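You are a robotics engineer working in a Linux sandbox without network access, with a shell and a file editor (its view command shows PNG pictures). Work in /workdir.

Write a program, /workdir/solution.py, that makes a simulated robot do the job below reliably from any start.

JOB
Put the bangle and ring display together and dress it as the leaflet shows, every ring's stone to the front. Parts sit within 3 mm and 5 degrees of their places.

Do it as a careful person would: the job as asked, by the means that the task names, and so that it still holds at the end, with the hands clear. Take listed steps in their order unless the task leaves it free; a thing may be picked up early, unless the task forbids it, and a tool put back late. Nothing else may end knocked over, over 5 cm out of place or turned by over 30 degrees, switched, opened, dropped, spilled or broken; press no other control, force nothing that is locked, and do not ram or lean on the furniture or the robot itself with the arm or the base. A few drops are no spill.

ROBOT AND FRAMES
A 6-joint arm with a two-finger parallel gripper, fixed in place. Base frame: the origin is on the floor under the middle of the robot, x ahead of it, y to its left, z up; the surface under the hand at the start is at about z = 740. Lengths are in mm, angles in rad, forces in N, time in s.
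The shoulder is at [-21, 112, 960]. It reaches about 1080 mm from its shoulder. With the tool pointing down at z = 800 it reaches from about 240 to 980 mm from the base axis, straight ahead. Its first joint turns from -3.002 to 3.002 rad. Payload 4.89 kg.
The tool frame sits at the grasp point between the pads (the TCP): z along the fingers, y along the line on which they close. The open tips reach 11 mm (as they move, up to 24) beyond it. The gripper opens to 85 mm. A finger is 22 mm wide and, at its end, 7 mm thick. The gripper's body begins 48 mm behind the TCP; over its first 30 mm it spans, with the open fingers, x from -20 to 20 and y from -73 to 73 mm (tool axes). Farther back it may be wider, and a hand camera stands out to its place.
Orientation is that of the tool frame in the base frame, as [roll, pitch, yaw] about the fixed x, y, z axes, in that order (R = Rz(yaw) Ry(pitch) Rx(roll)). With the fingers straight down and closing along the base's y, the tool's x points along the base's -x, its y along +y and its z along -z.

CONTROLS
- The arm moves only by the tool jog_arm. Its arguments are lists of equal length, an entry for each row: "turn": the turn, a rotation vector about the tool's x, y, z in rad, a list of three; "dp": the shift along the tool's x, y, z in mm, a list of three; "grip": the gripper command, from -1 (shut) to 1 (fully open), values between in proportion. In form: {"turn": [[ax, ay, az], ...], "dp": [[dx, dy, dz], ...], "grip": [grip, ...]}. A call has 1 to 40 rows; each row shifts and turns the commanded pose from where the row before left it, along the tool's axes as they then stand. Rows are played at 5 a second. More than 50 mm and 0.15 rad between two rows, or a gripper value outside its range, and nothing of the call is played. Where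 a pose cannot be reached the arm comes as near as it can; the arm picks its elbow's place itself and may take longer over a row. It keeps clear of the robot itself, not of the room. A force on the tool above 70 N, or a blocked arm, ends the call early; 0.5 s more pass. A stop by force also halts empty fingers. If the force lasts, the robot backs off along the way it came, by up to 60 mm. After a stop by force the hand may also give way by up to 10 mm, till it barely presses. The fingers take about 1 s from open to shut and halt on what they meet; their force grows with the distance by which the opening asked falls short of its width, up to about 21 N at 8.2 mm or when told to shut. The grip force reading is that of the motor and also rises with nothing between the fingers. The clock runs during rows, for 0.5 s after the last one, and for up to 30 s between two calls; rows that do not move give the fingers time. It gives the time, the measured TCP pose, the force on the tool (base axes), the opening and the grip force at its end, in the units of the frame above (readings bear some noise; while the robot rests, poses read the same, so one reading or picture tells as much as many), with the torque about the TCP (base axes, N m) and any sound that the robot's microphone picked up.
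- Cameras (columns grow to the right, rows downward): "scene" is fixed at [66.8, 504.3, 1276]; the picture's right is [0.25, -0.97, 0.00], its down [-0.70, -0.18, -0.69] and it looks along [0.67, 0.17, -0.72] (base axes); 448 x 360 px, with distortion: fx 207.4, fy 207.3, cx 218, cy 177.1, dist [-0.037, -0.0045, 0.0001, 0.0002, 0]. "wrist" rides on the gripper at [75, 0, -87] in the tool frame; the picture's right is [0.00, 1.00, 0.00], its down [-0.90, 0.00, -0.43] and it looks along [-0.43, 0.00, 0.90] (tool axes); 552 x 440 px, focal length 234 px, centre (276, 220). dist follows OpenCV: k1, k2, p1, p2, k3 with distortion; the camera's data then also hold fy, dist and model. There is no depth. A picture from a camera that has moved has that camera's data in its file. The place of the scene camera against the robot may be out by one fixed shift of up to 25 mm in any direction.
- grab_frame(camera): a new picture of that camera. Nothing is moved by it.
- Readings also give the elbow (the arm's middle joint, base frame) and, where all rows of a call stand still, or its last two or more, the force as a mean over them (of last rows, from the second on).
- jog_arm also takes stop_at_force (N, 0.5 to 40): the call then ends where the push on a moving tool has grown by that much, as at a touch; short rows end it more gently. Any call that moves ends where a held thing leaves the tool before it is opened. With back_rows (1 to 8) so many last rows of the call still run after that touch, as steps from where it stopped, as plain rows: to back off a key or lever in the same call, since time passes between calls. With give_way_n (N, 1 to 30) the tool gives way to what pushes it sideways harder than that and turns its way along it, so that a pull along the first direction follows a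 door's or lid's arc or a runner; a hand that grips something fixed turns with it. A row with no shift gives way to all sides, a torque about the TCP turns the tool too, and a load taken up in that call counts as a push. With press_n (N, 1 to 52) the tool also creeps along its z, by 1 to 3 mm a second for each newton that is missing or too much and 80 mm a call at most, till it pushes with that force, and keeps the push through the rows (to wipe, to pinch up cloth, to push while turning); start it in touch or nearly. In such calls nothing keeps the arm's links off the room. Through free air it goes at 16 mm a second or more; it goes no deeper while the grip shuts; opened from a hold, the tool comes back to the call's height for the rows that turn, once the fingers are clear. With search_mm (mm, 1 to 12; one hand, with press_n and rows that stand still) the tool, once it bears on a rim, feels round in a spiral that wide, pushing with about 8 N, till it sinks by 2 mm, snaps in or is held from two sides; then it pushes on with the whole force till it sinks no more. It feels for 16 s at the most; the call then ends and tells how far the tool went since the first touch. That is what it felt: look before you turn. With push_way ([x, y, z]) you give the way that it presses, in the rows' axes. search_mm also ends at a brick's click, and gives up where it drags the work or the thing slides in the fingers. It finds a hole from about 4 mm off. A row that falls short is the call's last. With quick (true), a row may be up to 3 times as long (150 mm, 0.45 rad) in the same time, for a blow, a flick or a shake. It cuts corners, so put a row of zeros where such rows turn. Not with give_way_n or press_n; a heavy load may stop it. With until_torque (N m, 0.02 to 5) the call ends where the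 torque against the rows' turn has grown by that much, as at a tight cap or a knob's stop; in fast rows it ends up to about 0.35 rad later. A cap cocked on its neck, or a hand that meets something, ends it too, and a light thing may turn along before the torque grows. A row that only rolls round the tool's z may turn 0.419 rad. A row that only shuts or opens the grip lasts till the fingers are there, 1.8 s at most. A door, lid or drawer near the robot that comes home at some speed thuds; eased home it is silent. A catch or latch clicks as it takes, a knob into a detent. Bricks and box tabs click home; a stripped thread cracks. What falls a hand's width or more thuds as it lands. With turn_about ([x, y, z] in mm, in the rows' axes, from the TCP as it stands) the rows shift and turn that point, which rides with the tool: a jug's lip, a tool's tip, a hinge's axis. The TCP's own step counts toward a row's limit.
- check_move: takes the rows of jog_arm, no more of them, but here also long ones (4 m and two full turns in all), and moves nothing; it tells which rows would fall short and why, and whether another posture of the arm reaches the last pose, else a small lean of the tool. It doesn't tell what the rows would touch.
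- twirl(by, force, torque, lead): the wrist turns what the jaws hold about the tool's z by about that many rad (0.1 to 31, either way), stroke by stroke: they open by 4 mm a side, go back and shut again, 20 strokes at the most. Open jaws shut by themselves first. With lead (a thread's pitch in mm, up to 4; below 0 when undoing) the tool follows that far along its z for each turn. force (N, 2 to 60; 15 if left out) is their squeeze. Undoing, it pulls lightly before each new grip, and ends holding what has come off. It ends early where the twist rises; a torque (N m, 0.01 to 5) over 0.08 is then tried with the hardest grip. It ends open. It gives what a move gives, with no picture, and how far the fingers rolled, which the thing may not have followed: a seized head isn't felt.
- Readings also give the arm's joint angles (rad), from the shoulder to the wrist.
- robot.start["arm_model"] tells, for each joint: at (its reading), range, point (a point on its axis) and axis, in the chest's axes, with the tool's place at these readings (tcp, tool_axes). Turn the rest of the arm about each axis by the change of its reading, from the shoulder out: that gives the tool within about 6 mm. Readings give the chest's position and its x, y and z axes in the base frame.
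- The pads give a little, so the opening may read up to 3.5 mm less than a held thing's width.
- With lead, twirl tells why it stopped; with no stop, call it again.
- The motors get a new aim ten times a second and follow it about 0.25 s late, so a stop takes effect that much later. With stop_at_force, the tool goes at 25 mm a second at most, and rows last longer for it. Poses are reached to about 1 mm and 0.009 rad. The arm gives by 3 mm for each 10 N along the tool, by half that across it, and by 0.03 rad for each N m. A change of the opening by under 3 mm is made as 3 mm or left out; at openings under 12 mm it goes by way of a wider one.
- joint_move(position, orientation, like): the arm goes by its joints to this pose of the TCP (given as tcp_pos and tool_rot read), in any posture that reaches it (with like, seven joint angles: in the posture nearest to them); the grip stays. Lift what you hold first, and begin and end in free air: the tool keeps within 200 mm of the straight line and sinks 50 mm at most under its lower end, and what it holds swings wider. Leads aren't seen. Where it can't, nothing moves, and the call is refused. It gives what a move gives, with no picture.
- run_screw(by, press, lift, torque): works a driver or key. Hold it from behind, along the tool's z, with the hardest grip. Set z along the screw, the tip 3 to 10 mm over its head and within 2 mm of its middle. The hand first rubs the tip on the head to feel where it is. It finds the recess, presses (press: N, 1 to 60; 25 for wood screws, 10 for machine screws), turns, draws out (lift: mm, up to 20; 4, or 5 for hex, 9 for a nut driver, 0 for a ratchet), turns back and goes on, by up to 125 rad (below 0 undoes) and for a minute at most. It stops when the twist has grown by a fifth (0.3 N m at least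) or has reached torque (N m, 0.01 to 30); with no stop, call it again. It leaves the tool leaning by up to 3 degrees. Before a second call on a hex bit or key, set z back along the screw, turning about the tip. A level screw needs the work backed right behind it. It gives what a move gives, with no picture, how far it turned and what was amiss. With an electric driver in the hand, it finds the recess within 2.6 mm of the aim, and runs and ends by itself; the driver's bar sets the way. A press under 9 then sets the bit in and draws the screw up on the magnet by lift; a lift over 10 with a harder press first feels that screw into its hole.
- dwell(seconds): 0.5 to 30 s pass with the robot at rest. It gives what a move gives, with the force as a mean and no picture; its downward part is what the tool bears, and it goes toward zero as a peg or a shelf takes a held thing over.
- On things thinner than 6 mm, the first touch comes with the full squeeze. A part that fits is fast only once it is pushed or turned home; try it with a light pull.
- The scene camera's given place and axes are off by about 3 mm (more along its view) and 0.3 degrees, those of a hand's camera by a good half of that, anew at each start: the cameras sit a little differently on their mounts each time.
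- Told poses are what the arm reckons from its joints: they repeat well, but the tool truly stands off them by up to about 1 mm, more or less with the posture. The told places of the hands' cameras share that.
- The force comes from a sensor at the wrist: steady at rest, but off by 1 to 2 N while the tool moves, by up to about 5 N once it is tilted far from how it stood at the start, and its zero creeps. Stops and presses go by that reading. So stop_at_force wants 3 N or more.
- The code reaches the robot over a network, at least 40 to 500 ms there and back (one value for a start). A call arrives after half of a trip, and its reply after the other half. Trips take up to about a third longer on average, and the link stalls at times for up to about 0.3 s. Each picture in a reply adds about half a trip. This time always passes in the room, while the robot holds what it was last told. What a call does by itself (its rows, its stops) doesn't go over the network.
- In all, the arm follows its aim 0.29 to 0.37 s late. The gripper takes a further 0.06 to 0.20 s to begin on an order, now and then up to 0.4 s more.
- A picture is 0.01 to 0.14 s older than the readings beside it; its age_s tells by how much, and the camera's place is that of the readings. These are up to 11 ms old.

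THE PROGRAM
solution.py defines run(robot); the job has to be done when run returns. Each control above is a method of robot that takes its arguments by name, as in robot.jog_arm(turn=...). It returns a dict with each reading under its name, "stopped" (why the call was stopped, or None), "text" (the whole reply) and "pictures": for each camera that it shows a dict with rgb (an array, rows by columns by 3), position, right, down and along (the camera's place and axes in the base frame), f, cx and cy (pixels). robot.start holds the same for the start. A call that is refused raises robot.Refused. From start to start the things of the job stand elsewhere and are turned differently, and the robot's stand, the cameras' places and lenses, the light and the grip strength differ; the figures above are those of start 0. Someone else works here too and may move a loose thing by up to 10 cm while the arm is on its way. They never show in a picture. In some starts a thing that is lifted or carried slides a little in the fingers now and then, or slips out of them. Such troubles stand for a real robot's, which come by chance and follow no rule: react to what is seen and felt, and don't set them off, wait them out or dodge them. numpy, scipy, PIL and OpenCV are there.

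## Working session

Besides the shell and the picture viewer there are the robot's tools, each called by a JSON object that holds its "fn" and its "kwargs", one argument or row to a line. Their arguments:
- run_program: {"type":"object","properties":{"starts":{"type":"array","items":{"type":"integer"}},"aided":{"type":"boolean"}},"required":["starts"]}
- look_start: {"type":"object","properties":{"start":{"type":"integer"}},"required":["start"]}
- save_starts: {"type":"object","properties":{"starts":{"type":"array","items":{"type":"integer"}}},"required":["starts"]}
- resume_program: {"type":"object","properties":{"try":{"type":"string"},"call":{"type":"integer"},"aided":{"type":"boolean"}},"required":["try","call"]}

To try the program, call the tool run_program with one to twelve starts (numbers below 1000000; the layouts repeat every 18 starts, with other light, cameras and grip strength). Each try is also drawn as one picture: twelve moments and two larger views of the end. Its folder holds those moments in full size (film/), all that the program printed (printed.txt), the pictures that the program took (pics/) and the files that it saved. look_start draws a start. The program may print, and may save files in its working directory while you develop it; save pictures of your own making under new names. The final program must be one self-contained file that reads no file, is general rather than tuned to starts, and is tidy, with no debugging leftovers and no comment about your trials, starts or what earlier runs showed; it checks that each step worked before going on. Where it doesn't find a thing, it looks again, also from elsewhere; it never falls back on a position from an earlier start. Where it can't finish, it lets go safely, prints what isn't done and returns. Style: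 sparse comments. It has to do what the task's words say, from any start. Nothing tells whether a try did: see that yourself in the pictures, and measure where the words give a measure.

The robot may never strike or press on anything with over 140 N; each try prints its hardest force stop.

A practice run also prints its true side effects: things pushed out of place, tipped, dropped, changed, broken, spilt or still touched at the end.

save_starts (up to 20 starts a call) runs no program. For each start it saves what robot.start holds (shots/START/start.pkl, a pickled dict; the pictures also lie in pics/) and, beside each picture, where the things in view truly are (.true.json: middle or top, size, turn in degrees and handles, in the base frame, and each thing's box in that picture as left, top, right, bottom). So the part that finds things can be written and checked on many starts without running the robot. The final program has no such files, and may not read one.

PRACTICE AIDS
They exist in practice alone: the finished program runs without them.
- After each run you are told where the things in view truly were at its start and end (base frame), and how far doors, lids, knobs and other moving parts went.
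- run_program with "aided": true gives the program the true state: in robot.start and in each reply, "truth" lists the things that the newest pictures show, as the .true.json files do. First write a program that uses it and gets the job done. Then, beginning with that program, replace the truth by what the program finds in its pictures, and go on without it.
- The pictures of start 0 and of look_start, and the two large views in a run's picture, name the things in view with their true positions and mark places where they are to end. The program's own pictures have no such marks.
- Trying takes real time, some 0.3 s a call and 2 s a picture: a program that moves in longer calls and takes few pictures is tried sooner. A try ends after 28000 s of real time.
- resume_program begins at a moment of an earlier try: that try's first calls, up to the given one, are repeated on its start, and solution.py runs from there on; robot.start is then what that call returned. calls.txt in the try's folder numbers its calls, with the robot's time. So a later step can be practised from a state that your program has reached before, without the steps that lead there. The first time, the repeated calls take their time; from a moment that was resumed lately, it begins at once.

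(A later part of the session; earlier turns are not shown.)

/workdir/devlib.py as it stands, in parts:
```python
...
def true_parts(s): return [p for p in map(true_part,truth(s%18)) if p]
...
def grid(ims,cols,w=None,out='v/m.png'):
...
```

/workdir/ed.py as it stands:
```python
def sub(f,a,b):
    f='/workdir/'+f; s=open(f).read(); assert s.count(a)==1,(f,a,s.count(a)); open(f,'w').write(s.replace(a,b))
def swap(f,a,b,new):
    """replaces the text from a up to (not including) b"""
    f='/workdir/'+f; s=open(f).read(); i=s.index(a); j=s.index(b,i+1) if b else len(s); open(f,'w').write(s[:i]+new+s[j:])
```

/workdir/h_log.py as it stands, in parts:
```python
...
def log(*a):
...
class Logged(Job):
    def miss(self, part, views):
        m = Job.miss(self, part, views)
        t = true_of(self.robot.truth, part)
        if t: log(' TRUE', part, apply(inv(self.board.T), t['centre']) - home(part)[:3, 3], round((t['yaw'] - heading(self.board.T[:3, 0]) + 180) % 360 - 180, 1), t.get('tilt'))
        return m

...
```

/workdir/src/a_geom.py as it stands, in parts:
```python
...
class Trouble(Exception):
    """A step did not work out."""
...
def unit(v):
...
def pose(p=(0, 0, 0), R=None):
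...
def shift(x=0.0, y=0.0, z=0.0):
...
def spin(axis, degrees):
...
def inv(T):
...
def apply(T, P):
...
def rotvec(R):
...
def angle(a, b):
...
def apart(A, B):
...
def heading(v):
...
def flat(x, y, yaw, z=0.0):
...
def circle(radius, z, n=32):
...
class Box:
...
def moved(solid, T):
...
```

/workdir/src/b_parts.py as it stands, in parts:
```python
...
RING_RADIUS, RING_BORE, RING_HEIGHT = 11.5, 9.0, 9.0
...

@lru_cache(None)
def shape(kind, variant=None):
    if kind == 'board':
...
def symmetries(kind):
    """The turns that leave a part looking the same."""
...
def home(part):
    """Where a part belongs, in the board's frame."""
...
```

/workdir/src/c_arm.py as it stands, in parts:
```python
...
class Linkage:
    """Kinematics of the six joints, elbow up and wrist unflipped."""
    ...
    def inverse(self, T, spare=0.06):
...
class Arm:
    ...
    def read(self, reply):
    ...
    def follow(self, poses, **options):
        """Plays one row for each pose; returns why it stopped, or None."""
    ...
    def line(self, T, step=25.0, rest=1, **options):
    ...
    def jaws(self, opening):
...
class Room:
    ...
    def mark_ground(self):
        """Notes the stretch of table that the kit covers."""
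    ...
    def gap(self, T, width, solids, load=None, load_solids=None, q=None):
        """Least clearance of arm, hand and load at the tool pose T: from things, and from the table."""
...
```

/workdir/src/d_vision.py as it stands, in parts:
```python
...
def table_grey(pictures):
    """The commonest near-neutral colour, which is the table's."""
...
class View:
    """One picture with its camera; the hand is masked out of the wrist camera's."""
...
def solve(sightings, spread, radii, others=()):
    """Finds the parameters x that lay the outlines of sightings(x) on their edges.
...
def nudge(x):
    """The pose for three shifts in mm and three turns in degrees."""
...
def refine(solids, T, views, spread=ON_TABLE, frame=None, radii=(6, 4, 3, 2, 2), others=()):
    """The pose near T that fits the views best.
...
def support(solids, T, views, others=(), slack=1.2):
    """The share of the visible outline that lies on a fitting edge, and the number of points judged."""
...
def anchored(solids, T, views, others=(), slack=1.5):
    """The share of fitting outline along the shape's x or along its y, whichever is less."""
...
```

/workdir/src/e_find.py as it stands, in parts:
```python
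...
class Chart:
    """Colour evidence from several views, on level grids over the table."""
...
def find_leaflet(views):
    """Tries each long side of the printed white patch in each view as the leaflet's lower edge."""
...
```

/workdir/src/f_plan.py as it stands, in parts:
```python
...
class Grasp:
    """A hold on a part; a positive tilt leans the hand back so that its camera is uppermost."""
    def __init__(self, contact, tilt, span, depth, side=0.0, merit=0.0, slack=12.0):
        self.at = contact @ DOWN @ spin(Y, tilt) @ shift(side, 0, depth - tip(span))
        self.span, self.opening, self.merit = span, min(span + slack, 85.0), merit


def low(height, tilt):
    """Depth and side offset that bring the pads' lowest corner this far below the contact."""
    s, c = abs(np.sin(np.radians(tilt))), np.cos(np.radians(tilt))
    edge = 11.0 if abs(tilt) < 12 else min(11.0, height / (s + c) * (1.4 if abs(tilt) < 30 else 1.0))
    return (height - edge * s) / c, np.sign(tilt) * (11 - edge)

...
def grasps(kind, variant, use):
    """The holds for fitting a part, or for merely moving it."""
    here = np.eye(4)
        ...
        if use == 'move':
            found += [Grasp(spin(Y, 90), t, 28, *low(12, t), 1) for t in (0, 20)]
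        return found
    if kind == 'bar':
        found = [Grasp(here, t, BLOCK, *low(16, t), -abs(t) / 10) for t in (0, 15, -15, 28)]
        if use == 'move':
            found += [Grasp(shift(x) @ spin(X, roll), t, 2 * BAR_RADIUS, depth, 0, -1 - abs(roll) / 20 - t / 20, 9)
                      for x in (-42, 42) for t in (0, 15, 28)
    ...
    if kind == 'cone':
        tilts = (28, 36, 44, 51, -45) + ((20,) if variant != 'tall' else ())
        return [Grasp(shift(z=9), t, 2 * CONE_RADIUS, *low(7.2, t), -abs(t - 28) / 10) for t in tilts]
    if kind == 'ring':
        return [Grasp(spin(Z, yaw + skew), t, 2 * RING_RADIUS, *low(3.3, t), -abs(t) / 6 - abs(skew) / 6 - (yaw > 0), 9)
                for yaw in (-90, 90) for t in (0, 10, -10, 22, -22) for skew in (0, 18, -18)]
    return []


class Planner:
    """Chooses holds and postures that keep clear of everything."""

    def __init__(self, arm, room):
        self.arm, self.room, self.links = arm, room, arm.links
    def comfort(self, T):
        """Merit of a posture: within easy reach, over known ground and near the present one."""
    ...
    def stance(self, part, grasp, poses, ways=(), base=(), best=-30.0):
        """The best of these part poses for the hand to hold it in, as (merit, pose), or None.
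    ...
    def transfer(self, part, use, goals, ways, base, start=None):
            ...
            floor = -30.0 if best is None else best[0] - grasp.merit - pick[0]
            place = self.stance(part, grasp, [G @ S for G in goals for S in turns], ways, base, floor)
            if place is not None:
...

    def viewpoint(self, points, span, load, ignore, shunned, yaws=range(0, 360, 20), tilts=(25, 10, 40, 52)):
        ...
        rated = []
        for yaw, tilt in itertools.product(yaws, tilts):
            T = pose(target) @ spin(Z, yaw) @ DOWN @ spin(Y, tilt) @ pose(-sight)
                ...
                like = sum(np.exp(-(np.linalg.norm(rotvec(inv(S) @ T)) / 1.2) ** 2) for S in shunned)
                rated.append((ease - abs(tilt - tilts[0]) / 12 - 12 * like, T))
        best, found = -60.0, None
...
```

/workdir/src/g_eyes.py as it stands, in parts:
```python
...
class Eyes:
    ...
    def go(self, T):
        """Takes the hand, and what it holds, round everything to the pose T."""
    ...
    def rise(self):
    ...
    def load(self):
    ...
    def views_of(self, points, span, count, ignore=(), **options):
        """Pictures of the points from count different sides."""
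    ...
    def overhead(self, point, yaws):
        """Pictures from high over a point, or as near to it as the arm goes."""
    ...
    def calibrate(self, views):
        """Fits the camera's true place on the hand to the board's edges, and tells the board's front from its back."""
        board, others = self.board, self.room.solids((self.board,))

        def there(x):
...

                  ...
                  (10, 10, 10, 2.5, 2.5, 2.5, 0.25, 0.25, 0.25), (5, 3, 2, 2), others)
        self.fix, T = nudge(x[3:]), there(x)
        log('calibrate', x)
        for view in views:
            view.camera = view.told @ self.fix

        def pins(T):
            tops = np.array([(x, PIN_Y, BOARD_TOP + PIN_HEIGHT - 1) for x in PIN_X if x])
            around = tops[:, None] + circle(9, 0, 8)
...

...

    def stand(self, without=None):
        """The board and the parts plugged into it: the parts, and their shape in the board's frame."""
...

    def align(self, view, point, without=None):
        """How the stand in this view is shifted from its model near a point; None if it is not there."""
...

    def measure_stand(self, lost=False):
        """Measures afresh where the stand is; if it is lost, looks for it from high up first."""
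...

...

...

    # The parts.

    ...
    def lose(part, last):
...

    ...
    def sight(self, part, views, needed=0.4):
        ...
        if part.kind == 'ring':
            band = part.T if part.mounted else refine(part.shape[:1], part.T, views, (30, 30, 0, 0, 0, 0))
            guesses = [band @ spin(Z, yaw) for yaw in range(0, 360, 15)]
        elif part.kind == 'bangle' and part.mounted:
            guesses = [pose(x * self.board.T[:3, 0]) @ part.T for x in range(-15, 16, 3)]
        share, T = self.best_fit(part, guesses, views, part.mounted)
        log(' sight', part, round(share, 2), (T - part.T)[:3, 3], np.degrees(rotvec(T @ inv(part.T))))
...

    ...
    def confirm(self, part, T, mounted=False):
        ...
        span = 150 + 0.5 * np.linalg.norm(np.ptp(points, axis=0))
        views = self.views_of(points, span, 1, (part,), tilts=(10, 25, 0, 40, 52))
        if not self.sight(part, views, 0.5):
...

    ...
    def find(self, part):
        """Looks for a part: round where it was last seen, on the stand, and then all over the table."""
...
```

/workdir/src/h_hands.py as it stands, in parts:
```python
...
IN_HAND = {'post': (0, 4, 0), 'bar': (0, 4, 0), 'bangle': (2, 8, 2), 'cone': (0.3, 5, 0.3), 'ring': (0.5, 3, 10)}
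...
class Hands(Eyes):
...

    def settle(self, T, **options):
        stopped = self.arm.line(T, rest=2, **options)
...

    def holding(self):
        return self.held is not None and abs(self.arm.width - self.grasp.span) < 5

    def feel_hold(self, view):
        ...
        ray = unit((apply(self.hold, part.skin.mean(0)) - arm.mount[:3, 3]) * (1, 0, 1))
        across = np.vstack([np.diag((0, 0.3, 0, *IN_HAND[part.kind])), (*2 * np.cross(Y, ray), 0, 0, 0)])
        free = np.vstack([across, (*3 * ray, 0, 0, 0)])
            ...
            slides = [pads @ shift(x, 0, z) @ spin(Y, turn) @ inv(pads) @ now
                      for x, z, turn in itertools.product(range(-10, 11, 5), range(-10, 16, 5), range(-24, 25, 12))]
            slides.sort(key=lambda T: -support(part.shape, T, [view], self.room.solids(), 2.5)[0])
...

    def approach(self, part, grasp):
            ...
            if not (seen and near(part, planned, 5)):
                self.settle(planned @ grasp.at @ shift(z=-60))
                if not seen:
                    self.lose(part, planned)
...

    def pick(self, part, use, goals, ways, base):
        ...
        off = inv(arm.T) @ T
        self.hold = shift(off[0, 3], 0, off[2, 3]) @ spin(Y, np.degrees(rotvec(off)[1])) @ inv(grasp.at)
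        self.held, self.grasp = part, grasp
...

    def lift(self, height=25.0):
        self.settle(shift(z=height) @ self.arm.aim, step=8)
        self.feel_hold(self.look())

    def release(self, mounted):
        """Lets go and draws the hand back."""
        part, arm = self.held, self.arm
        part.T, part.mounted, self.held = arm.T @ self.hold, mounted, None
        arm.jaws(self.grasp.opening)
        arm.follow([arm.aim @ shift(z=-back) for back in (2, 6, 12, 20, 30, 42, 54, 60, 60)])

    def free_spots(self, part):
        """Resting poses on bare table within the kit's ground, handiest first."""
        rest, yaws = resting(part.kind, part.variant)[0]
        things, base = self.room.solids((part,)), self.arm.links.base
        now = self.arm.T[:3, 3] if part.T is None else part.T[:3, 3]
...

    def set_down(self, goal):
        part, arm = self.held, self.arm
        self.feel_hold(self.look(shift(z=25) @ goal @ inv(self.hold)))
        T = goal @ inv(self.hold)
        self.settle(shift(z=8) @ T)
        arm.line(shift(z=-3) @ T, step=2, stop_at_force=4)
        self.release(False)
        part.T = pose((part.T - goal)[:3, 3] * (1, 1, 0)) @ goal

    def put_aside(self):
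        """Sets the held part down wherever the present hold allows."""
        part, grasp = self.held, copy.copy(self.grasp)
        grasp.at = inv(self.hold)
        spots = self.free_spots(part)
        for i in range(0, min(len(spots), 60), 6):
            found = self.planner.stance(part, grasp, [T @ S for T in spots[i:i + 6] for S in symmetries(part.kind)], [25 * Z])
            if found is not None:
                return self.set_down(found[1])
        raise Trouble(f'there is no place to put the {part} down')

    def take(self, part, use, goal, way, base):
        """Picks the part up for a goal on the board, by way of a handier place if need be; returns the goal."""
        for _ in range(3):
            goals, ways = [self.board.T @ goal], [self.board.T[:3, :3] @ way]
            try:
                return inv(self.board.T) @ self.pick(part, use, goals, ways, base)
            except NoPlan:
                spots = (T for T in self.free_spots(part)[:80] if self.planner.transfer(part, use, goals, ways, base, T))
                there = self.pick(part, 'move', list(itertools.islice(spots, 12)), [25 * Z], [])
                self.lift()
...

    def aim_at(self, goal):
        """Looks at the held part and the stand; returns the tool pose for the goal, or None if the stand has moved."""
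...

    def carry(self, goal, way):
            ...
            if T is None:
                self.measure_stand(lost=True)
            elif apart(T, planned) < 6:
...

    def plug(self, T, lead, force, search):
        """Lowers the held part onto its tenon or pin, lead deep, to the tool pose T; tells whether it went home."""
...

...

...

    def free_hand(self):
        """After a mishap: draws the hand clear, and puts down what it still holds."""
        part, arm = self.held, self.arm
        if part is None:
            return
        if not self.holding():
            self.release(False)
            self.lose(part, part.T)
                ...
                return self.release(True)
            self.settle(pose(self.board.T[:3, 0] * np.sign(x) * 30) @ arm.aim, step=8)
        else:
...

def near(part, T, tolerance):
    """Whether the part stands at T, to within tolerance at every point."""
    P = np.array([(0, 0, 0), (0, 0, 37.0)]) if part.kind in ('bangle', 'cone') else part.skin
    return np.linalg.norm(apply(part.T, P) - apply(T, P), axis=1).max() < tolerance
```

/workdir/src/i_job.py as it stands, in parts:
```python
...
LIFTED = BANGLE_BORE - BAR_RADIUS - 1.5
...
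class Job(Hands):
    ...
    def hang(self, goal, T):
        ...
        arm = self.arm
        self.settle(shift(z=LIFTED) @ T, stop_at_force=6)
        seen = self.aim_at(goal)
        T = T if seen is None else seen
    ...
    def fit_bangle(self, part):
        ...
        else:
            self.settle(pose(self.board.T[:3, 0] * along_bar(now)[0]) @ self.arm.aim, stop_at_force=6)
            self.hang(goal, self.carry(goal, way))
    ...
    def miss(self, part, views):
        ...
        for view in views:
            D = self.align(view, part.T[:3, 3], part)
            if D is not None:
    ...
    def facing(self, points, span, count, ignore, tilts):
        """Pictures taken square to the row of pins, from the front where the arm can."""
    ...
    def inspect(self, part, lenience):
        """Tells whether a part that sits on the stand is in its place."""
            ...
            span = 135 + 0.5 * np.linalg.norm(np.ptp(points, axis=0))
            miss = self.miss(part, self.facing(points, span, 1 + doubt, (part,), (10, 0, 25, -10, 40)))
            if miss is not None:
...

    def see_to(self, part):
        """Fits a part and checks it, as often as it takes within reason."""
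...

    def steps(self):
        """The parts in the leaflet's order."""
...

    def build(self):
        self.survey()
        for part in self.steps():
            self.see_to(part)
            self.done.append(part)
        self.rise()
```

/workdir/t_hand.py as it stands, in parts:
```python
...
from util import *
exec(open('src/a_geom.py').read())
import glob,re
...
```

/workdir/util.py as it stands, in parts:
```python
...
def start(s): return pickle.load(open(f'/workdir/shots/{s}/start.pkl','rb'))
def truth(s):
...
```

```bash
cd /workdir && cat > /tmp/e2.py <<'EOF'
import sys; sys.path.insert(0,'/workdir')
from ed import *
sub('src/a_geom.py','''@lru_cache(None)
def hand_skin(width):''','''OPEN_PADS = [Box((22, 1.2, 26), shift(0, y, -2), 'black') for y in (-43.1, 43.1)]


@lru_cache(None)
def hand_skin(width):''')
sub('src/g_eyes.py','''        """Fits the camera's true place on the hand to the board's edges, and tells the board's front from its back."""''',
'''        """Finds the camera's true aim from the board and its true place from the pads, and then the board's front."""''')
sub('src/g_eyes.py','''        self.fix, T = nudge(x[3:]), there(x)
        log('calibrate', x)
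''','''        self.fix, T = nudge(x[3:]), there(x)
        steady = View(dict(views[0].picture, rgb=np.percentile([v.rgb for v in views], 75, axis=0)), self.grey)
        move = solve(lambda move: [(steady, OPEN_PADS, inv(self.arm.mount @ pose(move) @ self.fix))], (2, 2, 2), (5, 3, 2, 2))
        log('calibrate', x, move)
        if np.linalg.norm(move) < 3:
            self.fix = pose(move) @ self.fix
''')
swap('src/g_eyes.py','    def align(','    def measure_stand(','''    def align(self, view, point, without=None, needed=0.58):
        """How the stand in this view is shifted from its model near a point; None if it is not surely there."""
        parts, solids = self.stand(without)
        others = self.room.solids(parts) + self.load()
        T = refine(solids, self.board.T, [view], (2, 2, 0, 0, 0, 0.3), pose(point), (6, 4, 3, 2), others)
        D, share = T @ inv(self.board.T), anchored(solids, T, [view], others)
        log(' align', round(share, 2), apply(D, point) - point, np.degrees(rotvec(D))[2:])
        return D if share >= needed and np.linalg.norm(apply(D, point) - point) < 3.5 else None

''')
swap('src/g_eyes.py','    def measure_stand(','    # The parts.','''    def measure_stand(self):
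        """Measures afresh where the stand is, from high up if it is not near its place; tells whether it had moved."""
        board, before = self.board, self.board.T
        parts, solids = self.stand()
        riders = [board] + [p for p in self.kit if p.mounted]

        def adopt(guesses, views):
            fits = [refine(solids, T, views, radii=(10, 7, 4, 3, 2), others=self.room.solids(riders)) for T in guesses]
            shares = [anchored(solids, T, views, self.room.solids(parts), 1.8) for T in fits]
            log(' stand', np.round(shares, 2), [((T - board.T)[:2, 3], np.degrees(rotvec(T @ inv(board.T)))[2:]) for T in fits])
            if max(shares, default=0) < 0.5:
                return False
            D = fits[np.argmax(shares)] @ inv(board.T)
            for part in riders:
                part.T = D @ part.T
            return True

        for yaws in ((-45, 135), (45, -135), (0, 180)):
            self.rise()
            views = self.overhead(board.T[:3, 3], yaws)
            spots = Chart(views, board.T[:3, 3], 400, 5).spots(board.shape, flat(0, 0, 0), 180, 2)
            if adopt([board.T] + [T if T[:3, 0] @ board.T[:3, 0] > 0 else T @ spin(Z, 180) for _, T in spots], views):
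                if near(board, before, 2.5):
                    return False
                corners = apply(board.T, board.shape[0].corners)
                if adopt([board.T], views + self.views_of(corners, 300, 2, riders, tilts=(10, 25, 0, -10))):
                    return True
        raise Trouble('the board was not found again')

''')
# near() is needed by the eyes as well
s=open('/workdir/src/h_hands.py').read(); i=s.index('\n\ndef near('); nearf=s[i:]
open('/workdir/src/h_hands.py','w').write(s[:i])
open('/workdir/src/b_parts.py','a').write(nearf)
sub('src/f_plan.py','''        for yaw, tilt in itertools.product(yaws, tilts):''','''        for yaw, (rank, tilt) in itertools.product(yaws, enumerate(tilts)):''')
sub('src/f_plan.py','''ease - abs(tilt - tilts[0]) / 12 - 12 * like''','''ease - 0.9 * rank - 12 * like''')
sub('src/g_eyes.py','''            band = part.T if part.mounted else refine(part.shape[:1], part.T, views, (30, 30, 0, 0, 0, 0))
''','''            band = part.T
            if not part.mounted:
                bands = [refine(part.shape[:1], pose(p) @ band, views, (30, 30, 0, 0, 0, 0)) for p in (0 * Z, *circle(3.5, 0, 5))]
                band = max(bands, key=lambda T: support(part.shape[:1], T, views)[0])
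''')
sub('src/g_eyes.py','''(part,), tilts=(10, 25, 0, 40, 52))''','''(part,), tilts=(0, -8, 38, 46, 10, 25, 52))''')
EOF
python /tmp/e2.py; tail -12 src/b_parts.py; tail -5 src/h_hands.py
```

```text
    return shift(PIN_X[pin], PIN_Y, BOARD_TOP + CONE_FOOT + rise + RING_HEIGHT / 2 - 1.2)


def on_bar(x):
    """A bangle hanging from the bar, in the board's frame."""
    return shift(x, SOCKET_Y, BOARD_TOP + POST_BODY + BLOCK / 2 + BAR_RADIUS - BANGLE_BORE) @ spin(Y, 90)


def near(part, T, tolerance):
    """Whether the part stands at T, to within tolerance at every point."""
    P = np.array([(0, 0, 0), (0, 0, 37.0)]) if part.kind in ('bangle', 'cone') else part.skin
    return np.linalg.norm(apply(part.T, P) - apply(T, P), axis=1).max() < tolerance
            load = apply(arm.T @ self.hold, part.skin)
            height = next((h for h in range(0, 70, 10) if distance(self.room.solids(), load + h * Z).min() > 9), 30)
            self.settle(shift(z=height) @ arm.aim, step=8)
        self.feel_hold(self.look())
        self.put_aside()
```

```bash
cd /workdir && cat > /tmp/e3.py <<'EOF'
import sys; sys.path.insert(0,'/workdir')
from ed import *
f='src/h_hands.py'
swap(f,'    def settle(','    def holding(','''    def settle(self, T, force=14):
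        """A short straight move that ends if it meets anything."""
        stopped = self.arm.line(T, step=5, rest=2, stop_at_force=force)
        if stopped:
            raise Trouble(f'the hand was stopped: {stopped}')

    def fits(self, T):
        """Whether the hand has room at the tool pose T."""
        things, table = self.room.gap(T, self.arm.width, self.room.solids())
        return things > -2 and table > -1

''')
sub(f,'np.diag((0, 0.3, 0, *IN_HAND[part.kind]))','np.diag((0, 0.6, 0, *IN_HAND[part.kind]))')
sub(f,'range(-10, 11, 5), range(-10, 16, 5), range(-24, 25, 12))]','range(-15, 16, 5), range(-25, 21, 5), range(-24, 25, 12))]')
sub(f,'''                self.settle(planned @ grasp.at @ shift(z=-60))
                if not seen:''','''                arm.line(planned @ grasp.at @ shift(z=-60))
                if not seen:''')
sub(f,'''        self.settle(shift(z=height) @ self.arm.aim, step=8)
        self.feel_hold(self.look())

    def release''','''        self.settle(shift(z=height) @ self.arm.aim, 30)
        self.feel_hold(self.look())

    def release''')
swap(f,'    def release(','    def free_spots(','''    def release(self, mounted):
        """Lets go and draws the hand back as far as there is room."""
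        part, arm = self.held, self.arm
        things = self.room.solids()
        part.T, part.mounted, self.held = arm.T @ self.hold, mounted, None
        arm.jaws(self.grasp.opening)
        least = min(self.room.gap(arm.aim, arm.width, things)[0], 2) - 3
        steps = [arm.aim @ shift(z=-back) for back in (0, 2, 6, 12, 20, 30, 42, 54, 60, 60)]
        arm.follow(list(itertools.takewhile(lambda T: self.room.gap(T, arm.width, things)[0] > least, steps)))

''')
swap(f,'    def set_down(','    def take(','''    def set_down(self, goal):
        part, arm = self.held, self.arm
        self.feel_hold(self.look(shift(z=30) @ goal @ inv(self.hold)))
        T = goal @ inv(self.hold)
        if not self.fits(T):
            raise Trouble(f'the {part} has slid in the fingers')
        arm.line(shift(z=-3) @ T, step=3, stop_at_force=4)
        self.release(False)
        part.T = pose((part.T - goal)[:3, 3] * (1, 1, 0)) @ goal

    def put_aside(self):
        """Sets the held part down where the present hold allows, or failing that lets go just above the table."""
        part, grasp = self.held, copy.copy(self.grasp)
        grasp.at = inv(self.hold)
        spots = self.free_spots(part)[:48]
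        for drop, i in itertools.product((0, 6, 15, 30), range(0, len(spots), 6)):
            poses = [shift(z=drop) @ T @ S for T in spots[i:i + 6] for S in symmetries(part.kind)]
            found = self.planner.stance(part, grasp, poses, [30 * Z])
            if found is not None:
                self.set_down(found[1])
                if drop:
                    self.lose(part, part.T)
                return
        raise Trouble(f'there is no place to put the {part} down')

''')
sub(f,'list(itertools.islice(spots, 12)), [25 * Z], [])','list(itertools.islice(spots, 12)), [30 * Z], [])')
swap(f,'    def aim_at(','    def plug(','''    def aim_at(self, goal, needed=0.58):
        """Looks at the held part and the stand; returns the tool pose for the goal, or None if the stand has moved."""
        view = self.look()
        self.feel_hold(view)
        D = self.align(view, (self.board.T @ goal)[:3, 3], needed=needed)
        return None if D is None else D @ self.board.T @ goal @ inv(self.hold)

    def carry(self, goal, way):
        """Brings the held part to a shift of way from its goal on the board; returns the goal's tool pose."""
        needed = 0.58
        for _ in range(5):
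            planned = self.board.T @ goal @ inv(self.hold)
            if not self.fits(planned):
                raise Trouble(f'the {self.held} cannot be fitted as it is held')
            self.go(pose(self.board.T[:3, :3] @ way) @ planned)
            T = self.aim_at(goal, needed)
            if T is None:
                self.measure_stand()
                needed = max(needed - 0.3, 0)
            elif apart(T, planned) < 6 and self.fits(T):
                return T
        raise Trouble(f'the {self.held} cannot be lined up')

''')
sub(f,'''        if part is None:
            return
        if not self.holding():''','''        if part is None:
            return
        arm.jaws(0)
        if not self.holding():''')
sub(f,"* 30) @ arm.aim, step=8)","* 30) @ arm.aim)")
sub(f,"self.settle(shift(z=height) @ arm.aim, step=8)","self.settle(shift(z=height) @ arm.aim, 30)")
f='src/i_job.py'
sub(f,"self.settle(shift(z=LIFTED) @ T, stop_at_force=6)","self.settle(shift(z=LIFTED) @ T, 6)")
sub(f,"@ self.arm.aim, stop_at_force=6)","@ self.arm.aim, 6)")
sub(f,"seen = self.aim_at(goal)","seen = self.aim_at(goal, 0.4)")
sub(f,"D = self.align(view, part.T[:3, 3], part)","D = self.align(view, part.T[:3, 3], part, needed)")
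sub(f,"def miss(self, part, views):","def miss(self, part, views, needed):")
sub(f,"self.measure_stand(lost=True)","self.measure_stand()")
sub(f,"miss = self.miss(part, self.facing(points, span, 1 + doubt, (part,), (10, 0, 25, -10, 40)))",
"""tilts = (10, 0, 25, -10, 40) if part.kind == 'bangle' else (-20, -30, 55, -10, 45, 0, 10)
            miss = self.miss(part, self.facing(points, span, 1 + doubt, (part,), tilts), 0.25 if doubt else 0.5)""")
swap(f,'    def see_to(','    def steps(','''    def see_to(self, part, lenience=1.0):
        """Fits a part and checks it, as often as it takes within reason; tells whether it was in place already."""
        fit = {'bangle': self.fit_bangle, 'ring': self.fit_ring}.get(part.kind, self.fit_plugged)
        fits = 0
        for _ in range(12):
            try:
                self.free_hand()
                if part.T is None:
                    self.find(part)
                if part.mounted and self.inspect(part, max(lenience, min(0.8 + 0.2 * fits, 1.6))):
                    return fits == 0
                fit(part)
                fits += 1
            except (Trouble, self.robot.Refused) as why:
                print(f'{part}: {why}')
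                log('TROUBLE', part, why)
        raise Trouble(f'the {part} could not be put in its place')

''')
swap(f,'    def build(',None,'''    def build(self):
        self.survey()
        for part in self.steps():
            self.see_to(part)
            self.done.append(part)
        # The bangles and rings can only be in place if what bears them is, too.
        for _ in range(3):
            if all([self.see_to(part, 1.4) for part in (*self.bangles.values(), *self.rings.values())]):
                break
        self.rise()
''')
sub('h_log.py','''def miss(self, part, views):
        m = Job.miss(self, part, views)''','''def miss(self, part, views, needed):
        m = Job.miss(self, part, views, needed)''')
EOF
python /tmp/e3.py
cat > t_plan.py <<'EOF'
"""Dry run of the planning on true layouts with an ideal robot."""
from devlib import *
import sys,devlib
np.set_printoptions(suppress=True,linewidth=200,precision=1)
VERB='-v' in sys.argv
devlib.log=lambda *a: print(*a) if VERB and a[0] in('pick','TROUBLE') else None
class Ideal:
    Refused=ValueError
    def __init__(s,n):
        s.start=start(n); s.L=Linkage(s.start); s.T=pose(s.start['tcp_pos'],Rotation.from_euler('xyz',s.start['tool_rot']).as_matrix()); s.t=0; s.w=85.; s.job=None
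    def jog_arm(s,turn,dp,grip,**o):
        for a,d in zip(turn,dp):
            assert np.linalg.norm(a)<=0.15 and np.linalg.norm(d)<=50,(a,d)
            s.T=s.T@pose(d,Rotation.from_rotvec(a).as_matrix()); s.t+=max(.2,np.linalg.norm(d)/25 if 'stop_at_force' in o else 0)
            if s.L.inverse(s.T,-0.01) is None: print('UNREACHABLE',s.T[:3,3])
        s.t+=.9
        if 'stop_at_force' in o and s.job.held is not None and o['stop_at_force'] in(6,15,25) and sys._getframe(3).f_code.co_name=='push':
            s.T=shift(z=sys._getframe(3).f_locals['T'][2,3]-s.T[2,3])@s.T
        q=np.zeros(7); q[s.L.joints]=s.L.inverse(s.T,-1)
        w=(grip[-1]+1)*42.5
        if w<1: w=sys._getframe(3).f_locals.get('grasp',s.job.grasp).span if sys._getframe(3).f_code.co_name=='pick' else s.job.grasp.span
        return {'tcp_pos':s.T[:3,3],'tool_rot':Rotation.from_matrix(s.T[:3,:3]).as_euler('xyz'),'joint angles':q,'width':w,'force':[0,0,0],'stopped':None}
class Blind:
    def __init__(s,T): s.tool=T
    def masking(s,x): return s
class Dry(Job):
    def look(s,T=None):
        if T is not None: s.go(T)
        s.robot.t+=.4; return Blind(s.arm.T)
    def feel_hold(s,v): pass
    def sight(s,*a): return True
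    def align(s,*a,**k): return np.eye(4)
    def miss(s,part,views,needed):
        if not views: print('NO VIEW',part); return None
        ray=unit(part.T[:3,3]-apply(views[0].tool,s.arm.mount[:3,3])); r=s.board.T[:3,:3].T@ray
        s.notes.append('%d/%d'%(angle(ray,-Z),(heading(r)+90)%360-180)); return np.zeros(2)
    def set_down(s,g): s.notes.append('RELOC '+str(s.held)); Job.set_down(s,g)
    def survey(s):
        ps=true_parts(s.n); s.board.T=ps[0].T if ps[0].kind=='board' else None
        for q in s.kit:
            c=[p for p in ps if (p.kind,p.variant)==(q.kind,q.variant)]
            if c: q.T=c[0].T; ps.remove(c[0])
        s.leaflet.T=LEAF.get(s.n)
        s.room.mark_ground()
        miss=[q for q in s.kit if q.T is None]
        class C:
            xy=np.stack(np.meshgrid(s.board.T[0,3]+np.arange(-620,621,5),s.board.T[1,3]+np.arange(-620,621,5)),-1)
            def cells(c,P): return (P[:,:2]-c.xy[0,0])/5
        s.chart=C(); s.bare=np.full(C.xy.shape[:2],99,np.float32)
        for q in miss:
            q.T=None; sp=s.free_spots(q); q.T=sp[len(sp)//2]
LEAF={}
for n in range(18):
    t=[t for t in truth(n) if 'leaflet' in t['name'] or 'sheet' in t['name'] or 'instr' in t['name']]
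    if t: LEAF[n]=t[0]
if __name__=='__main__':
    print(LEAF.get(0),len(LEAF),[t['name'] for t in truth(0)])
EOF
python t_plan.py; cat util.py | head -30; cat t_leaf.py | head -30
```

```text
None 0 ['display board', 'square post', 'bangle bar', 'jade bangle', 'gilt bangle', 'carnelian bangle', 'lapis bangle', 'short ring cone', 'orange enamel ring', 'medium ring cone', 'blue enamel ring', 'tall ring cone', 'purple enamel ring', 'medium ring cone', 'green enamel ring', 'short ring cone']
import pickle, json, numpy as np, cv2
def ray(p,u,v):
    if p.get('dist') is not None:
        K=np.array([[p['f'],0,p['cx']],[0,p.get('fy',p['f']),p['cy']],[0,0,1.]])
        x,y=cv2.undistortPoints(np.array([[[u,v]]],float),K,np.array(p['dist'],float))[0,0]
    else: x,y=(u-p['cx'])/p['f'],(v-p['cy'])/p['f']
    return np.array(p['right'])*x+np.array(p['down'])*y+np.array(p['along'])
def onz(p,u,v,z=740):
    r=ray(p,u,v); o=np.array(p['position']); return o+r*(z-o[2])/r[2]
def load(path):
    p=json.load(open(path.replace('.png','.json')))
    for k in ('position','right','down','along'): p[k]=np.array(p[k])
    p['rgb']=cv2.imread(path)[:,:,::-1].copy()
    return p
def start(s): return pickle.load(open(f'/workdir/shots/{s}/start.pkl','rb'))
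def truth(s):
    T={}
    for c in ['scene','wrist']:
        for t in json.load(open(f'/workdir/shots/{s}/pics/000_{c}.true.json'))['things']:
            T[(t['name'],tuple(t['centre']))]=t
    return list(T.values())
def proj(p,P):
    P=np.asarray(P,float)-p['position'];z=P@p['along']
    return np.stack([P@p['right']/z*p['f']+p['cx'],P@p['down']/z*p['f']+p['cy']],-1)
def ortho(p,c,yaw,z,w,h,s,grid=10):
    a,b=np.meshgrid(np.arange(-w/2,w/2,1/s),np.arange(h/2,-h/2,-1/s))
    y=np.radians(yaw)
    P=np.stack([c[0]+a*np.cos(y)-b*np.sin(y),c[1]+a*np.sin(y)+b*np.cos(y),a*0+z],-1)
    uv=proj(p,P).astype('f')
    im=cv2.remap(p['rgb'],uv[...,0],uv[...,1],cv2.INTER_CUBIC)[:,:,::-1].copy()
from devlib import *
import json
d=json.load(open('shots/0/pics/000_scene.true.json')); print(d.keys()); print(d['things'][1]); print([k for k in start(0)])
```

```bash
cd /workdir && python - <<'EOF'
from devlib import *
L={}
for n in range(18):
    d=start(n); w=d['pictures']['wrist']; sc=d['pictures']['scene']
    tool=pose(d['tcp_pos'],Rotation.from_euler('xyz',d['tool_rot']).as_matrix())
    vw=View(w,table_grey([w]),tool,85); vs=View(sc,table_grey([sc]))
    T=find_leaflet([vw])
    if T is None: T=find_leaflet([vs])
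    L[n]=T; print(n,None if T is None else (T[:2,3].round(),round(heading(T[:3,0]))),end='; ')
pickle.dump(L,open('leaf.pkl','wb'))
EOF
python - <<'EOF'
import sys; sys.path.insert(0,'/workdir')
from ed import *
swap('t_plan.py','LEAF={}',None,'''LEAF=pickle.load(open('leaf.pkl','rb'))
if __name__=='__main__':
    for n in [int(a) for a in sys.argv[1:] if a!='-v']:
        t0=time.time(); R=Ideal(n); J=R.job=Dry(R); J.n=n; J.notes=[]
        try: J.build(); res='ok'
        except Trouble as e: res='FAIL '+str(e)
        print(n,res,'robot %.0f cpu %.0f'%(R.t,time.time()-t0),' '.join(J.notes[:-9]),flush=True)
''')
EOF
export OMP_NUM_THREADS=1; (timeout 550 python t_plan.py 0 1 2 3 4 5 6 7 8 > /tmp/p1.txt 2>&1 &  timeout 550 python t_plan.py 9 10 11 12 13 14 15 16 17 > /tmp/p2.txt 2>&1; wait); cat /tmp/p1.txt /tmp/p2.txt | uniq -c | cut -c1-220
```

```text
0 (array([823., 379.]), -45); 1 (array([782., 444.]), -49); 2 (array([760., 402.]), -49); 3 (array([823., 359.]), -49); 4 (array([ 587., -831.]), -138); 5 (array([725., 456.]), -43); 6 (array([795., 401.]), -47); 7 (array([746., 510.]), -44); 8 None; 9 (array([705., 423.]), -43); 10 (array([879., 333.]), -44); 11 (array([860., 437.]), -49); 12 (array([945., 490.]), -39); 13 (array([869., 514.]), -45); 14 None; 15 None; 16 (array([764., 439.]), -47); 17 (array([877.,  43.]), -95);       1 0 ok robot 820 cpu 15 36/30 36/30 6/30 6/30 6/30 6/30 32/30 31/30 30/30 31/30 32/30 37/14 37/29 37/29 37/29 37/14
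      1 1 ok robot 800 cpu 15 36/-29 36/-29 6/-29 6/30 6/-29 6/30 32/30 31/30 30/-29 31/15 32/-29 37/14 37/29 37/29 37/29 37/14
      1 2 ok robot 804 cpu 16 36/0 36/-30 6/-30 6/29 6/-30 6/29 32/29 31/29 30/-30 31/14 32/-30 37/14 37/28 37/28 37/28 37/14
      1 3 ok robot 814 cpu 15 36/-30 36/-30 6/-30 6/29 6/-30 6/29 32/29 31/29 30/-30 31/14 32/-30 37/14 37/29 37/29 37/29 37/14
      1 4 ok robot 854 cpu 17 36/0 RELOC bar 36/30 6/30 16/30 6/-29 16/30 32/30 31/30 30/-29 31/15 32/-29 37/14 37/29 37/29 37/29 37/14
      1 5 ok robot 827 cpu 16 36/-29 36/-29 6/-29 6/-29 6/-29 6/-29 32/-29 31/30 30/-29 31/15 32/-29 37/15 37/29 37/29 37/29 37/15
     12 green ring: no grasp suits the green ring
      1 6 FAIL the green ring could not be put in its place robot 723 cpu 75 36/-30 36/-30 6/-30 6/29 6/-30 6/29
      1 7 ok robot 813 cpu 15 36/-29 36/-29 6/-29 6/-29 6/-29 6/-29 32/-29 31/30 30/-29 31/15 32/-29 37/14 37/29 37/29 37/29 37/14
      1 8 ok robot 837 cpu 16 36/-29 RELOC bar 36/-29 6/-29 6/-29 6/0 6/-29 32/-29 31/30 30/-29 31/0 32/-29 37/14 37/29 37/29 37/29 37/14
      1 9 ok robot 796 cpu 15 36/-30 36/-30 6/-30 6/29 6/-30 6/29 32/29 31/29 30/-30 31/14 32/-30 37/14 37/29 37/29 37/29 37/14
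      1 10 ok robot 790 cpu 14 36/-14 36/-29 6/-29 6/15 6/-29 6/15 32/30 31/30 30/30 31/30 32/30 37/15 37/29 37/29 37/29 37/15
      1 11 ok robot 869 cpu 17 37/-30 RELOC bar 37/-30 7/-30 7/29 7/-30 7/-30 32/29 31/29 30/-30 31/-30 32/-30 37/29 37/29 37/29 37/29 37/29
      1 12 ok robot 929 cpu 20 36/29 RELOC bar 38/-164 6/29 6/29 6/29 6/29 32/29 31/29 30/29 31/29 32/-30 37/29 37/29 37/29 37/29 RELOC pink ring 37/29
     12 post: no grasp suits the post
      1 13 FAIL the post could not be put in its place robot 0 cpu 18 
      1 14 ok robot 855 cpu 18 36/-14 RELOC bar 36/-29 6/15 6/15 6/15 6/15 32/30 31/30 30/30 31/30 32/-29 37/15 37/29 37/29 37/29 37/15
      1 15 ok robot 824 cpu 14 36/-29 36/-29 6/-29 6/30 6/-29 6/30 32/30 31/30 30/-29 31/15 32/-29 37/14 37/29 37/29 37/29 37/14
      1 16 ok robot 799 cpu 14 36/-29 36/-29 6/-29 16/30 6/-29 6/30 32/30 31/30 30/-29 31/15 32/-29 37/14 37/28 37/28 37/28 37/14
     12 medium cone: no grasp suits the medium cone
      1 17 FAIL the medium cone could not be put in its place robot 494 cpu 32 
```

```bash
cd /workdir && cat > t_map.py <<'EOF'
from t_plan import *
tiles=[]
for n in map(int,sys.argv[1:]):
    R=Ideal(n); J=R.job=Dry(R); J.n=n; J.notes=[]; J.survey()
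    im=np.full((560,560,3),235,np.uint8); c=J.board.T[:2,3]*0.5+np.mean([p.T[:2,3] for p in J.kit],0)*0.5
    px=lambda P:np.round((np.atleast_2d(P)[:,:2]-c)[:,::-1]*-0.6+280).astype(np.int32)
    for p in J.room.parts:
        if p.T is None: continue
        for s,T in p.solids(): cv2.polylines(im,[cv2.convexHull(px(apply(T,s.corners)))],True,(0,0,0))
        cv2.putText(im,str(p)[:8],tuple(px(p.T[:3,3])[0].tolist()),0,.35,(0,0,200))
    cv2.polylines(im,[px(J.room.ground[:,0])],True,(0,160,0))
    for r in (600,800,900,1000): cv2.circle(im,tuple(px(J.arm.links.base)[0].tolist()),int(r*.6),(200,150,150))
    cv2.putText(im,str(n),(5,20),0,.7,(0,0,0)); tiles.append(im)
grid(tiles,3)
EOF
python t_map.py 6 13 17
```

```text
(no output)
```

View /workdir/v/m.png

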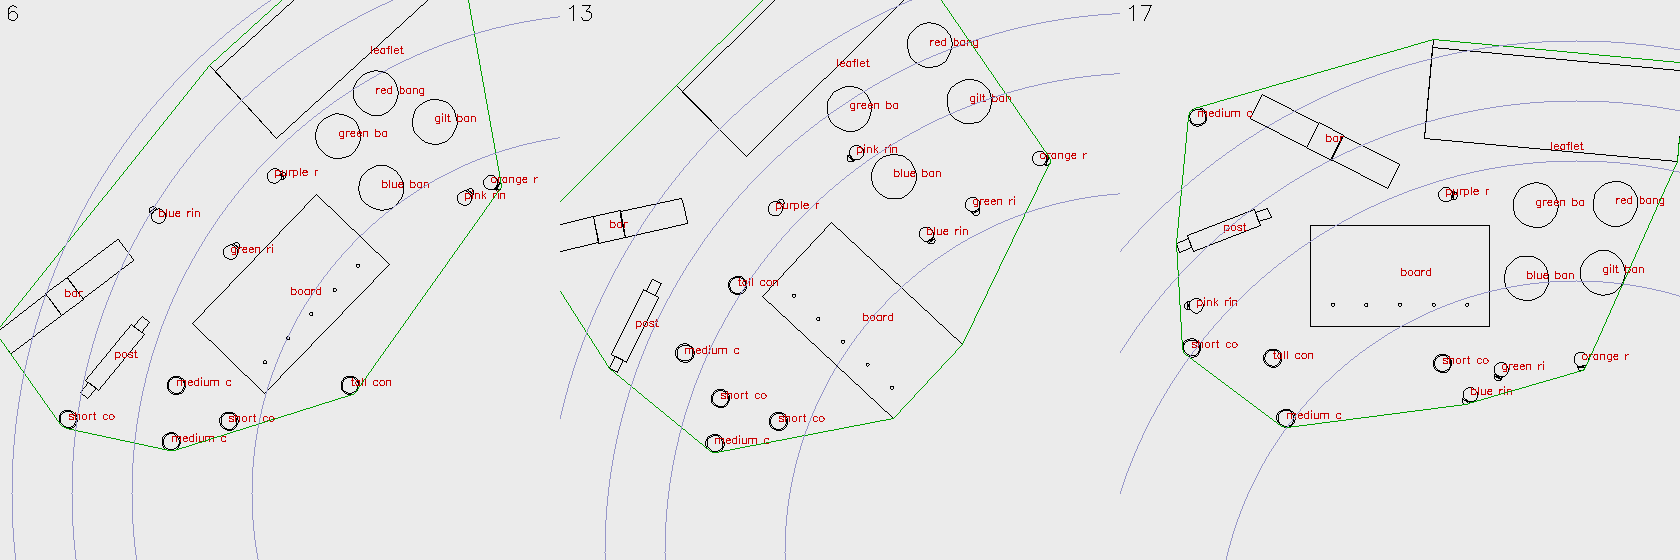

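```bash
cd /workdir && cat > /tmp/d.py <<'EOF'
import sys; sys.path.insert(0,'/workdir')
from t_plan import *
for n,get,uses in ((13,lambda J:J.post,('fit','move')),(17,lambda J:max(J.cones,key=lambda c:np.linalg.norm(c.T[:2,3])),('fit',))):
    R=Ideal(n); J=R.job=Dry(R); J.n=n; J.notes=[]; J.survey(); p=get(J)
    if n==17: J.bar.T=None
    print(n,p,np.linalg.norm(p.T[:2,3]-J.arm.links.base[:2]),J.arm.links.base,J.arm.links.length)
    for g in grasps(p.kind,p.variant,uses[-1]):
        a=J.planner.stance(p,g,[p.T@S for S in symmetries(p.kind)],[25*Z],[],-300)
        b=J.planner.stance(p,g,[J.board.T@home(p)@S for S in symmetries(p.kind)],[34*Z],[J.board],-300)
        qs=[J.arm.links.inverse(p.T@S@g.at) for S in symmetries(p.kind)]
        print(round(angle(g.at[:3,2],-Z)),None if a is None else round(a[0],1),None if b is None else round(b[0],1),[round(q[2],2) for q in qs if q is not None])
    print(len(J.free_spots(p)))
EOF
python /tmp/d.py
```

```text
13 post 928.8488628404515 [ 60.    0.1 960. ] 242.05702
45 None 11.9 [np.float64(0.31)]
45 None 11.9 [np.float64(0.24)]
45 None 11.9 [np.float64(0.36)]
54 None 11.9 [np.float64(0.62), np.float64(0.51)]
54 None 11.9 [np.float64(0.59), np.float64(0.46)]
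54 None 11.9 [np.float64(0.64), np.float64(0.55)]
38 None 11.9 []
38 None 11.9 []
38 None 11.9 []
65 None 11.9 [np.float64(0.81), np.float64(0.75)]
65 None 11.9 [np.float64(0.79), np.float64(0.72)]
65 None 11.3 [np.float64(0.82), np.float64(0.77)]
90 None None [np.float64(0.94), np.float64(0.94)]
70 None 11.0 [np.float64(0.86), np.float64(0.82)]
143
17 medium cone 1076.2986620822307 [ 60.    0.1 960. ] 242.07348000000002
28 None 12.0 []
36 None 12.0 []
44 None 12.0 []
51 -1.4 12.0 [np.float64(0.16)]
45 None 12.0 []
20 None 12.0 []
179
```

```bash
cd /workdir && cat > /tmp/d.py <<'EOF'
import sys; sys.path.insert(0,'/workdir')
from t_plan import *
n=13
R=Ideal(n); J=R.job=Dry(R); J.n=n; J.notes=[]; J.survey(); p=J.post
for g in grasps('post',None,'move')[-5:]:
    for S in symmetries('post'):
        T=p.T@S@g.at
        if T[2,2]<-.25: print(round(angle(T[:3,2],-Z)),T[:3,3],J.arm.links.inverse(T),J.planner.comfort(T),J.planner.comfort(T@shift(z=-60)),J.room.gap(T,40,J.room.solids((p,))))
print(J.arm.links.low,J.arm.links.high)
EOF
python /tmp/d.py
```

```text
25 [442.9 846.1 768. ] None None None (-99.0, -99.0)
25 [431.1 851.9 768. ] None None None (-99.0, -99.0)
25 [460.8 837.4 768. ] None None None (-99.0, -99.0)
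25 [413.2 860.6 768. ] None None None (-99.0, -99.0)
25 [424.9 854.9 768. ] None None None (-99.0, -99.0)
25 [449.1 843.1 768. ] None None None (-99.0, -99.0)
0 [437.  849.  765.5] None None None (-99.0, -99.0)
0 [437.  849.  765.5] None None None (-99.0, -99.0)
20 [441.5 846.8 767.9] None None None (-99.0, -99.0)
20 [432.5 851.2 767.9] None None None (-99.0, -99.0)
[-3.  -1.7  0.  -1.2 -3.  -3.1] [3.  2.  2.9 4.8 3.  3.1]
```

```bash
cd /workdir && cat > /tmp/d.py <<'EOF'
import sys; sys.path.insert(0,'/workdir')
from t_plan import *
n=13
R=Ideal(n); J=R.job=Dry(R); J.n=n; J.notes=[]; J.survey(); p=J.post
for g in grasps('post',None,'move')[:12:3]:
    for S in symmetries('post'):
        T=p.T@S@g.at
        if T[2,2]<-.25 and J.arm.links.inverse(T) is not None: print(round(angle(T[:3,2],-Z)),T[:3,2],T[:3,0],J.arm.links.inverse(T),J.planner.comfort(T),J.planner.comfort(T@shift(z=-60)),J.planner.comfort(shift(z=25)@T),J.room.gap(T,40,J.room.solids((p,))))
print(p.T[:3,2],p.T[:3,3])
EOF
python /tmp/d.py
```

```text
[ 0.9 -0.4  0. ] [437. 849. 754.]
```

```bash
cd /workdir && cat > /tmp/e4.py <<'EOF'
import sys; sys.path.insert(0,'/workdir')
from ed import *
f='src/f_plan.py'
sub(f,'''        self.span, self.opening, self.merit = span, min(span + slack, 85.0), merit
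''','''        self.span, self.opening, self.merit = span, min(span + slack, 85.0), merit
        self.shut = self.at

    def like(self, at):
        grasp = copy.copy(self)
        grasp.at = at
        return grasp
''')
sub(f,'''            found += [Grasp(spin(Y, 90), t, 28, *low(12, t), 1) for t in (0, 20)]
''','''            found += [Grasp(spin(Y, 90), t, 28, *low(12, t), 1) for t in (0, 20)]
            # Rolled for more reach; the post turns square to the pads as they shut.
            for roll in (9, -9, 16, -16, 23, -23):
                grasp = Grasp(spin(Y, 90), 0, 28, 11 - abs(roll) / 3, 0, -abs(roll) / 4, 13)
                found.append(grasp.like(spin(Z, roll) @ grasp.at))
''')
sub(f,"tilts = (28, 36, 44, 51, -45) +","tilts = (28, 36, 44, 51, 58, -45) +")
swap(f,"    if kind == 'ring':","    return []",'''    if kind == 'ring':
        holds = list(itertools.product((-90, 90), (0, 10, -10, 22, -22), (0, 18, -18)))
        if use == 'move':
            # With the hand leaning away from the stone, the pads clear it however they are skewed.
            holds += [(yaw, t, skew) for yaw, side in ((-90, 1), (90, -1)) for t in (35 * side, 48 * side)
                      for skew in (0, 20, -20, 40, -40)]
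            holds += [(yaw, t, 0) for yaw, side in ((-90, -1), (90, 1)) for t in (35 * side, 48 * side)]
        return [Grasp(spin(Z, yaw + skew), t, 2 * RING_RADIUS, *low(3.3, t), -abs(t) / 6 - abs(skew) / 6 - (yaw > 0), 9)
                for yaw, t, skew in holds]
''')
sub(f,"place = self.stance(part, grasp, [G @ S","place = self.stance(part, grasp.like(grasp.shut), [G @ S")
f='src/h_hands.py'
sub(f,"rotvec(off)[1])) @ inv(grasp.at)","rotvec(off)[1])) @ inv(grasp.shut)")
sub(f,'''        part, grasp = self.held, copy.copy(self.grasp)
        grasp.at = inv(self.hold)
''','''        part, grasp = self.held, self.grasp.like(inv(self.hold))
''')
EOF
python /tmp/e4.py; python - <<'EOF'
from devlib import *
np.set_printoptions(suppress=True,precision=1)
for g in grasps('ring','pink','move')[30::5]: print(g.at[:3,3],g.at[:3,2],g.at[:3,0])
EOF
export OMP_NUM_THREADS=1; (timeout 550 python t_plan.py 6 12 > /tmp/p1.txt 2>&1 &  timeout 550 python t_plan.py 13 17 > /tmp/p2.txt 2>&1; wait); cat /tmp/p1.txt /tmp/p2.txt | uniq -c | cut -c1-220
```

```text
[ 0.   5.3 22.6] [-0.  -0.6 -0.8] [ 0.  -0.8  0.6]
[ 0.  10.2 20.8] [-0.  -0.7 -0.7] [ 0.  -0.7  0.7]
[-0.   5.3 22.6] [ 0.  -0.6 -0.8] [ 0.   0.8 -0.6]
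[-0.  10.2 20.8] [ 0.  -0.7 -0.7] [ 0.   0.7 -0.7]
[ 0.  -5.3 22.6] [-0.   0.6 -0.8] [-0.  -0.8 -0.6]
      1 6 ok robot 859 cpu 36 36/-30 36/-30 6/-30 6/29 6/-30 6/29 32/29 31/29 30/-30 31/14 32/-30 37/14 RELOC blue ring 37/29 37/29 RELOC green ring 37/29 37/14
      1 12 ok robot 929 cpu 35 36/29 RELOC bar 38/-164 6/29 6/29 6/29 6/29 32/29 31/29 30/29 31/29 32/-30 37/29 37/29 37/29 37/29 RELOC pink ring 37/29
      1 13 ok robot 880 cpu 27 RELOC post 36/30 RELOC bar 36/30 6/30 6/30 6/30 6/30 32/30 31/30 30/30 31/30 32/30 37/14 37/29 37/29 37/29 37/14
     12 medium cone: no grasp suits the medium cone
      1 17 FAIL the medium cone could not be put in its place robot 494 cpu 41 
```

```bash
cd /workdir && cat > /tmp/d.py <<'EOF'
import sys; sys.path.insert(0,'/workdir')
from t_plan import *
n=17
R=Ideal(n); J=R.job=Dry(R); J.n=n; J.notes=[]; J.survey()
for p in [J.post,J.bar,*J.bangles.values()]: p.T=J.board.T@home(p); p.mounted=True
p=max(J.cones,key=lambda c:np.linalg.norm(c.T[:2,3]))
for g in grasps('cone',p.variant,'move'):
    for S in symmetries('cone'):
        T=p.T@S@g.at; q=J.arm.links.inverse(T)
        if q is not None: 
            print(round(angle(T[:3,2],-Z)),q,J.planner.comfort(T),J.planner.comfort(shift(z=25)@T),J.room.gap(T,40,J.room.solids((p,))),[ (str(o),round(J.room.gap(T,40,o.solids())[0])) for o in J.room.parts if o.T is not None and o is not p and J.room.gap(T,40,o.solids())[0]<10])
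print(p.pin, J.board.T[:3,3],p.T[:3,3])
EOF
python /tmp/d.py
```

```text
51 [0.4 1.6 0.2 2.7 1.3 2.9] -6.649566458218765 -5.855315361018207 (np.float64(-51.371110692122556), np.float64(2.546299946092063)) [('board', 3), ('post', -51), ('bar', -24), ('gilt bangle', -19), ('red bangle', -9), ('green bangle', -11)]
58 [0.4 1.6 0.2 2.9 1.3 2.9] -6.088605241305799 -5.338227223404608 (np.float64(-52.12619100607799), np.float64(-10.933786218076875)) [('board', -33), ('post', -52), ('bar', -4), ('gilt bangle', 3), ('red bangle', -4)]
3 [667. 294. 740.] [932. 631. 740.]
```

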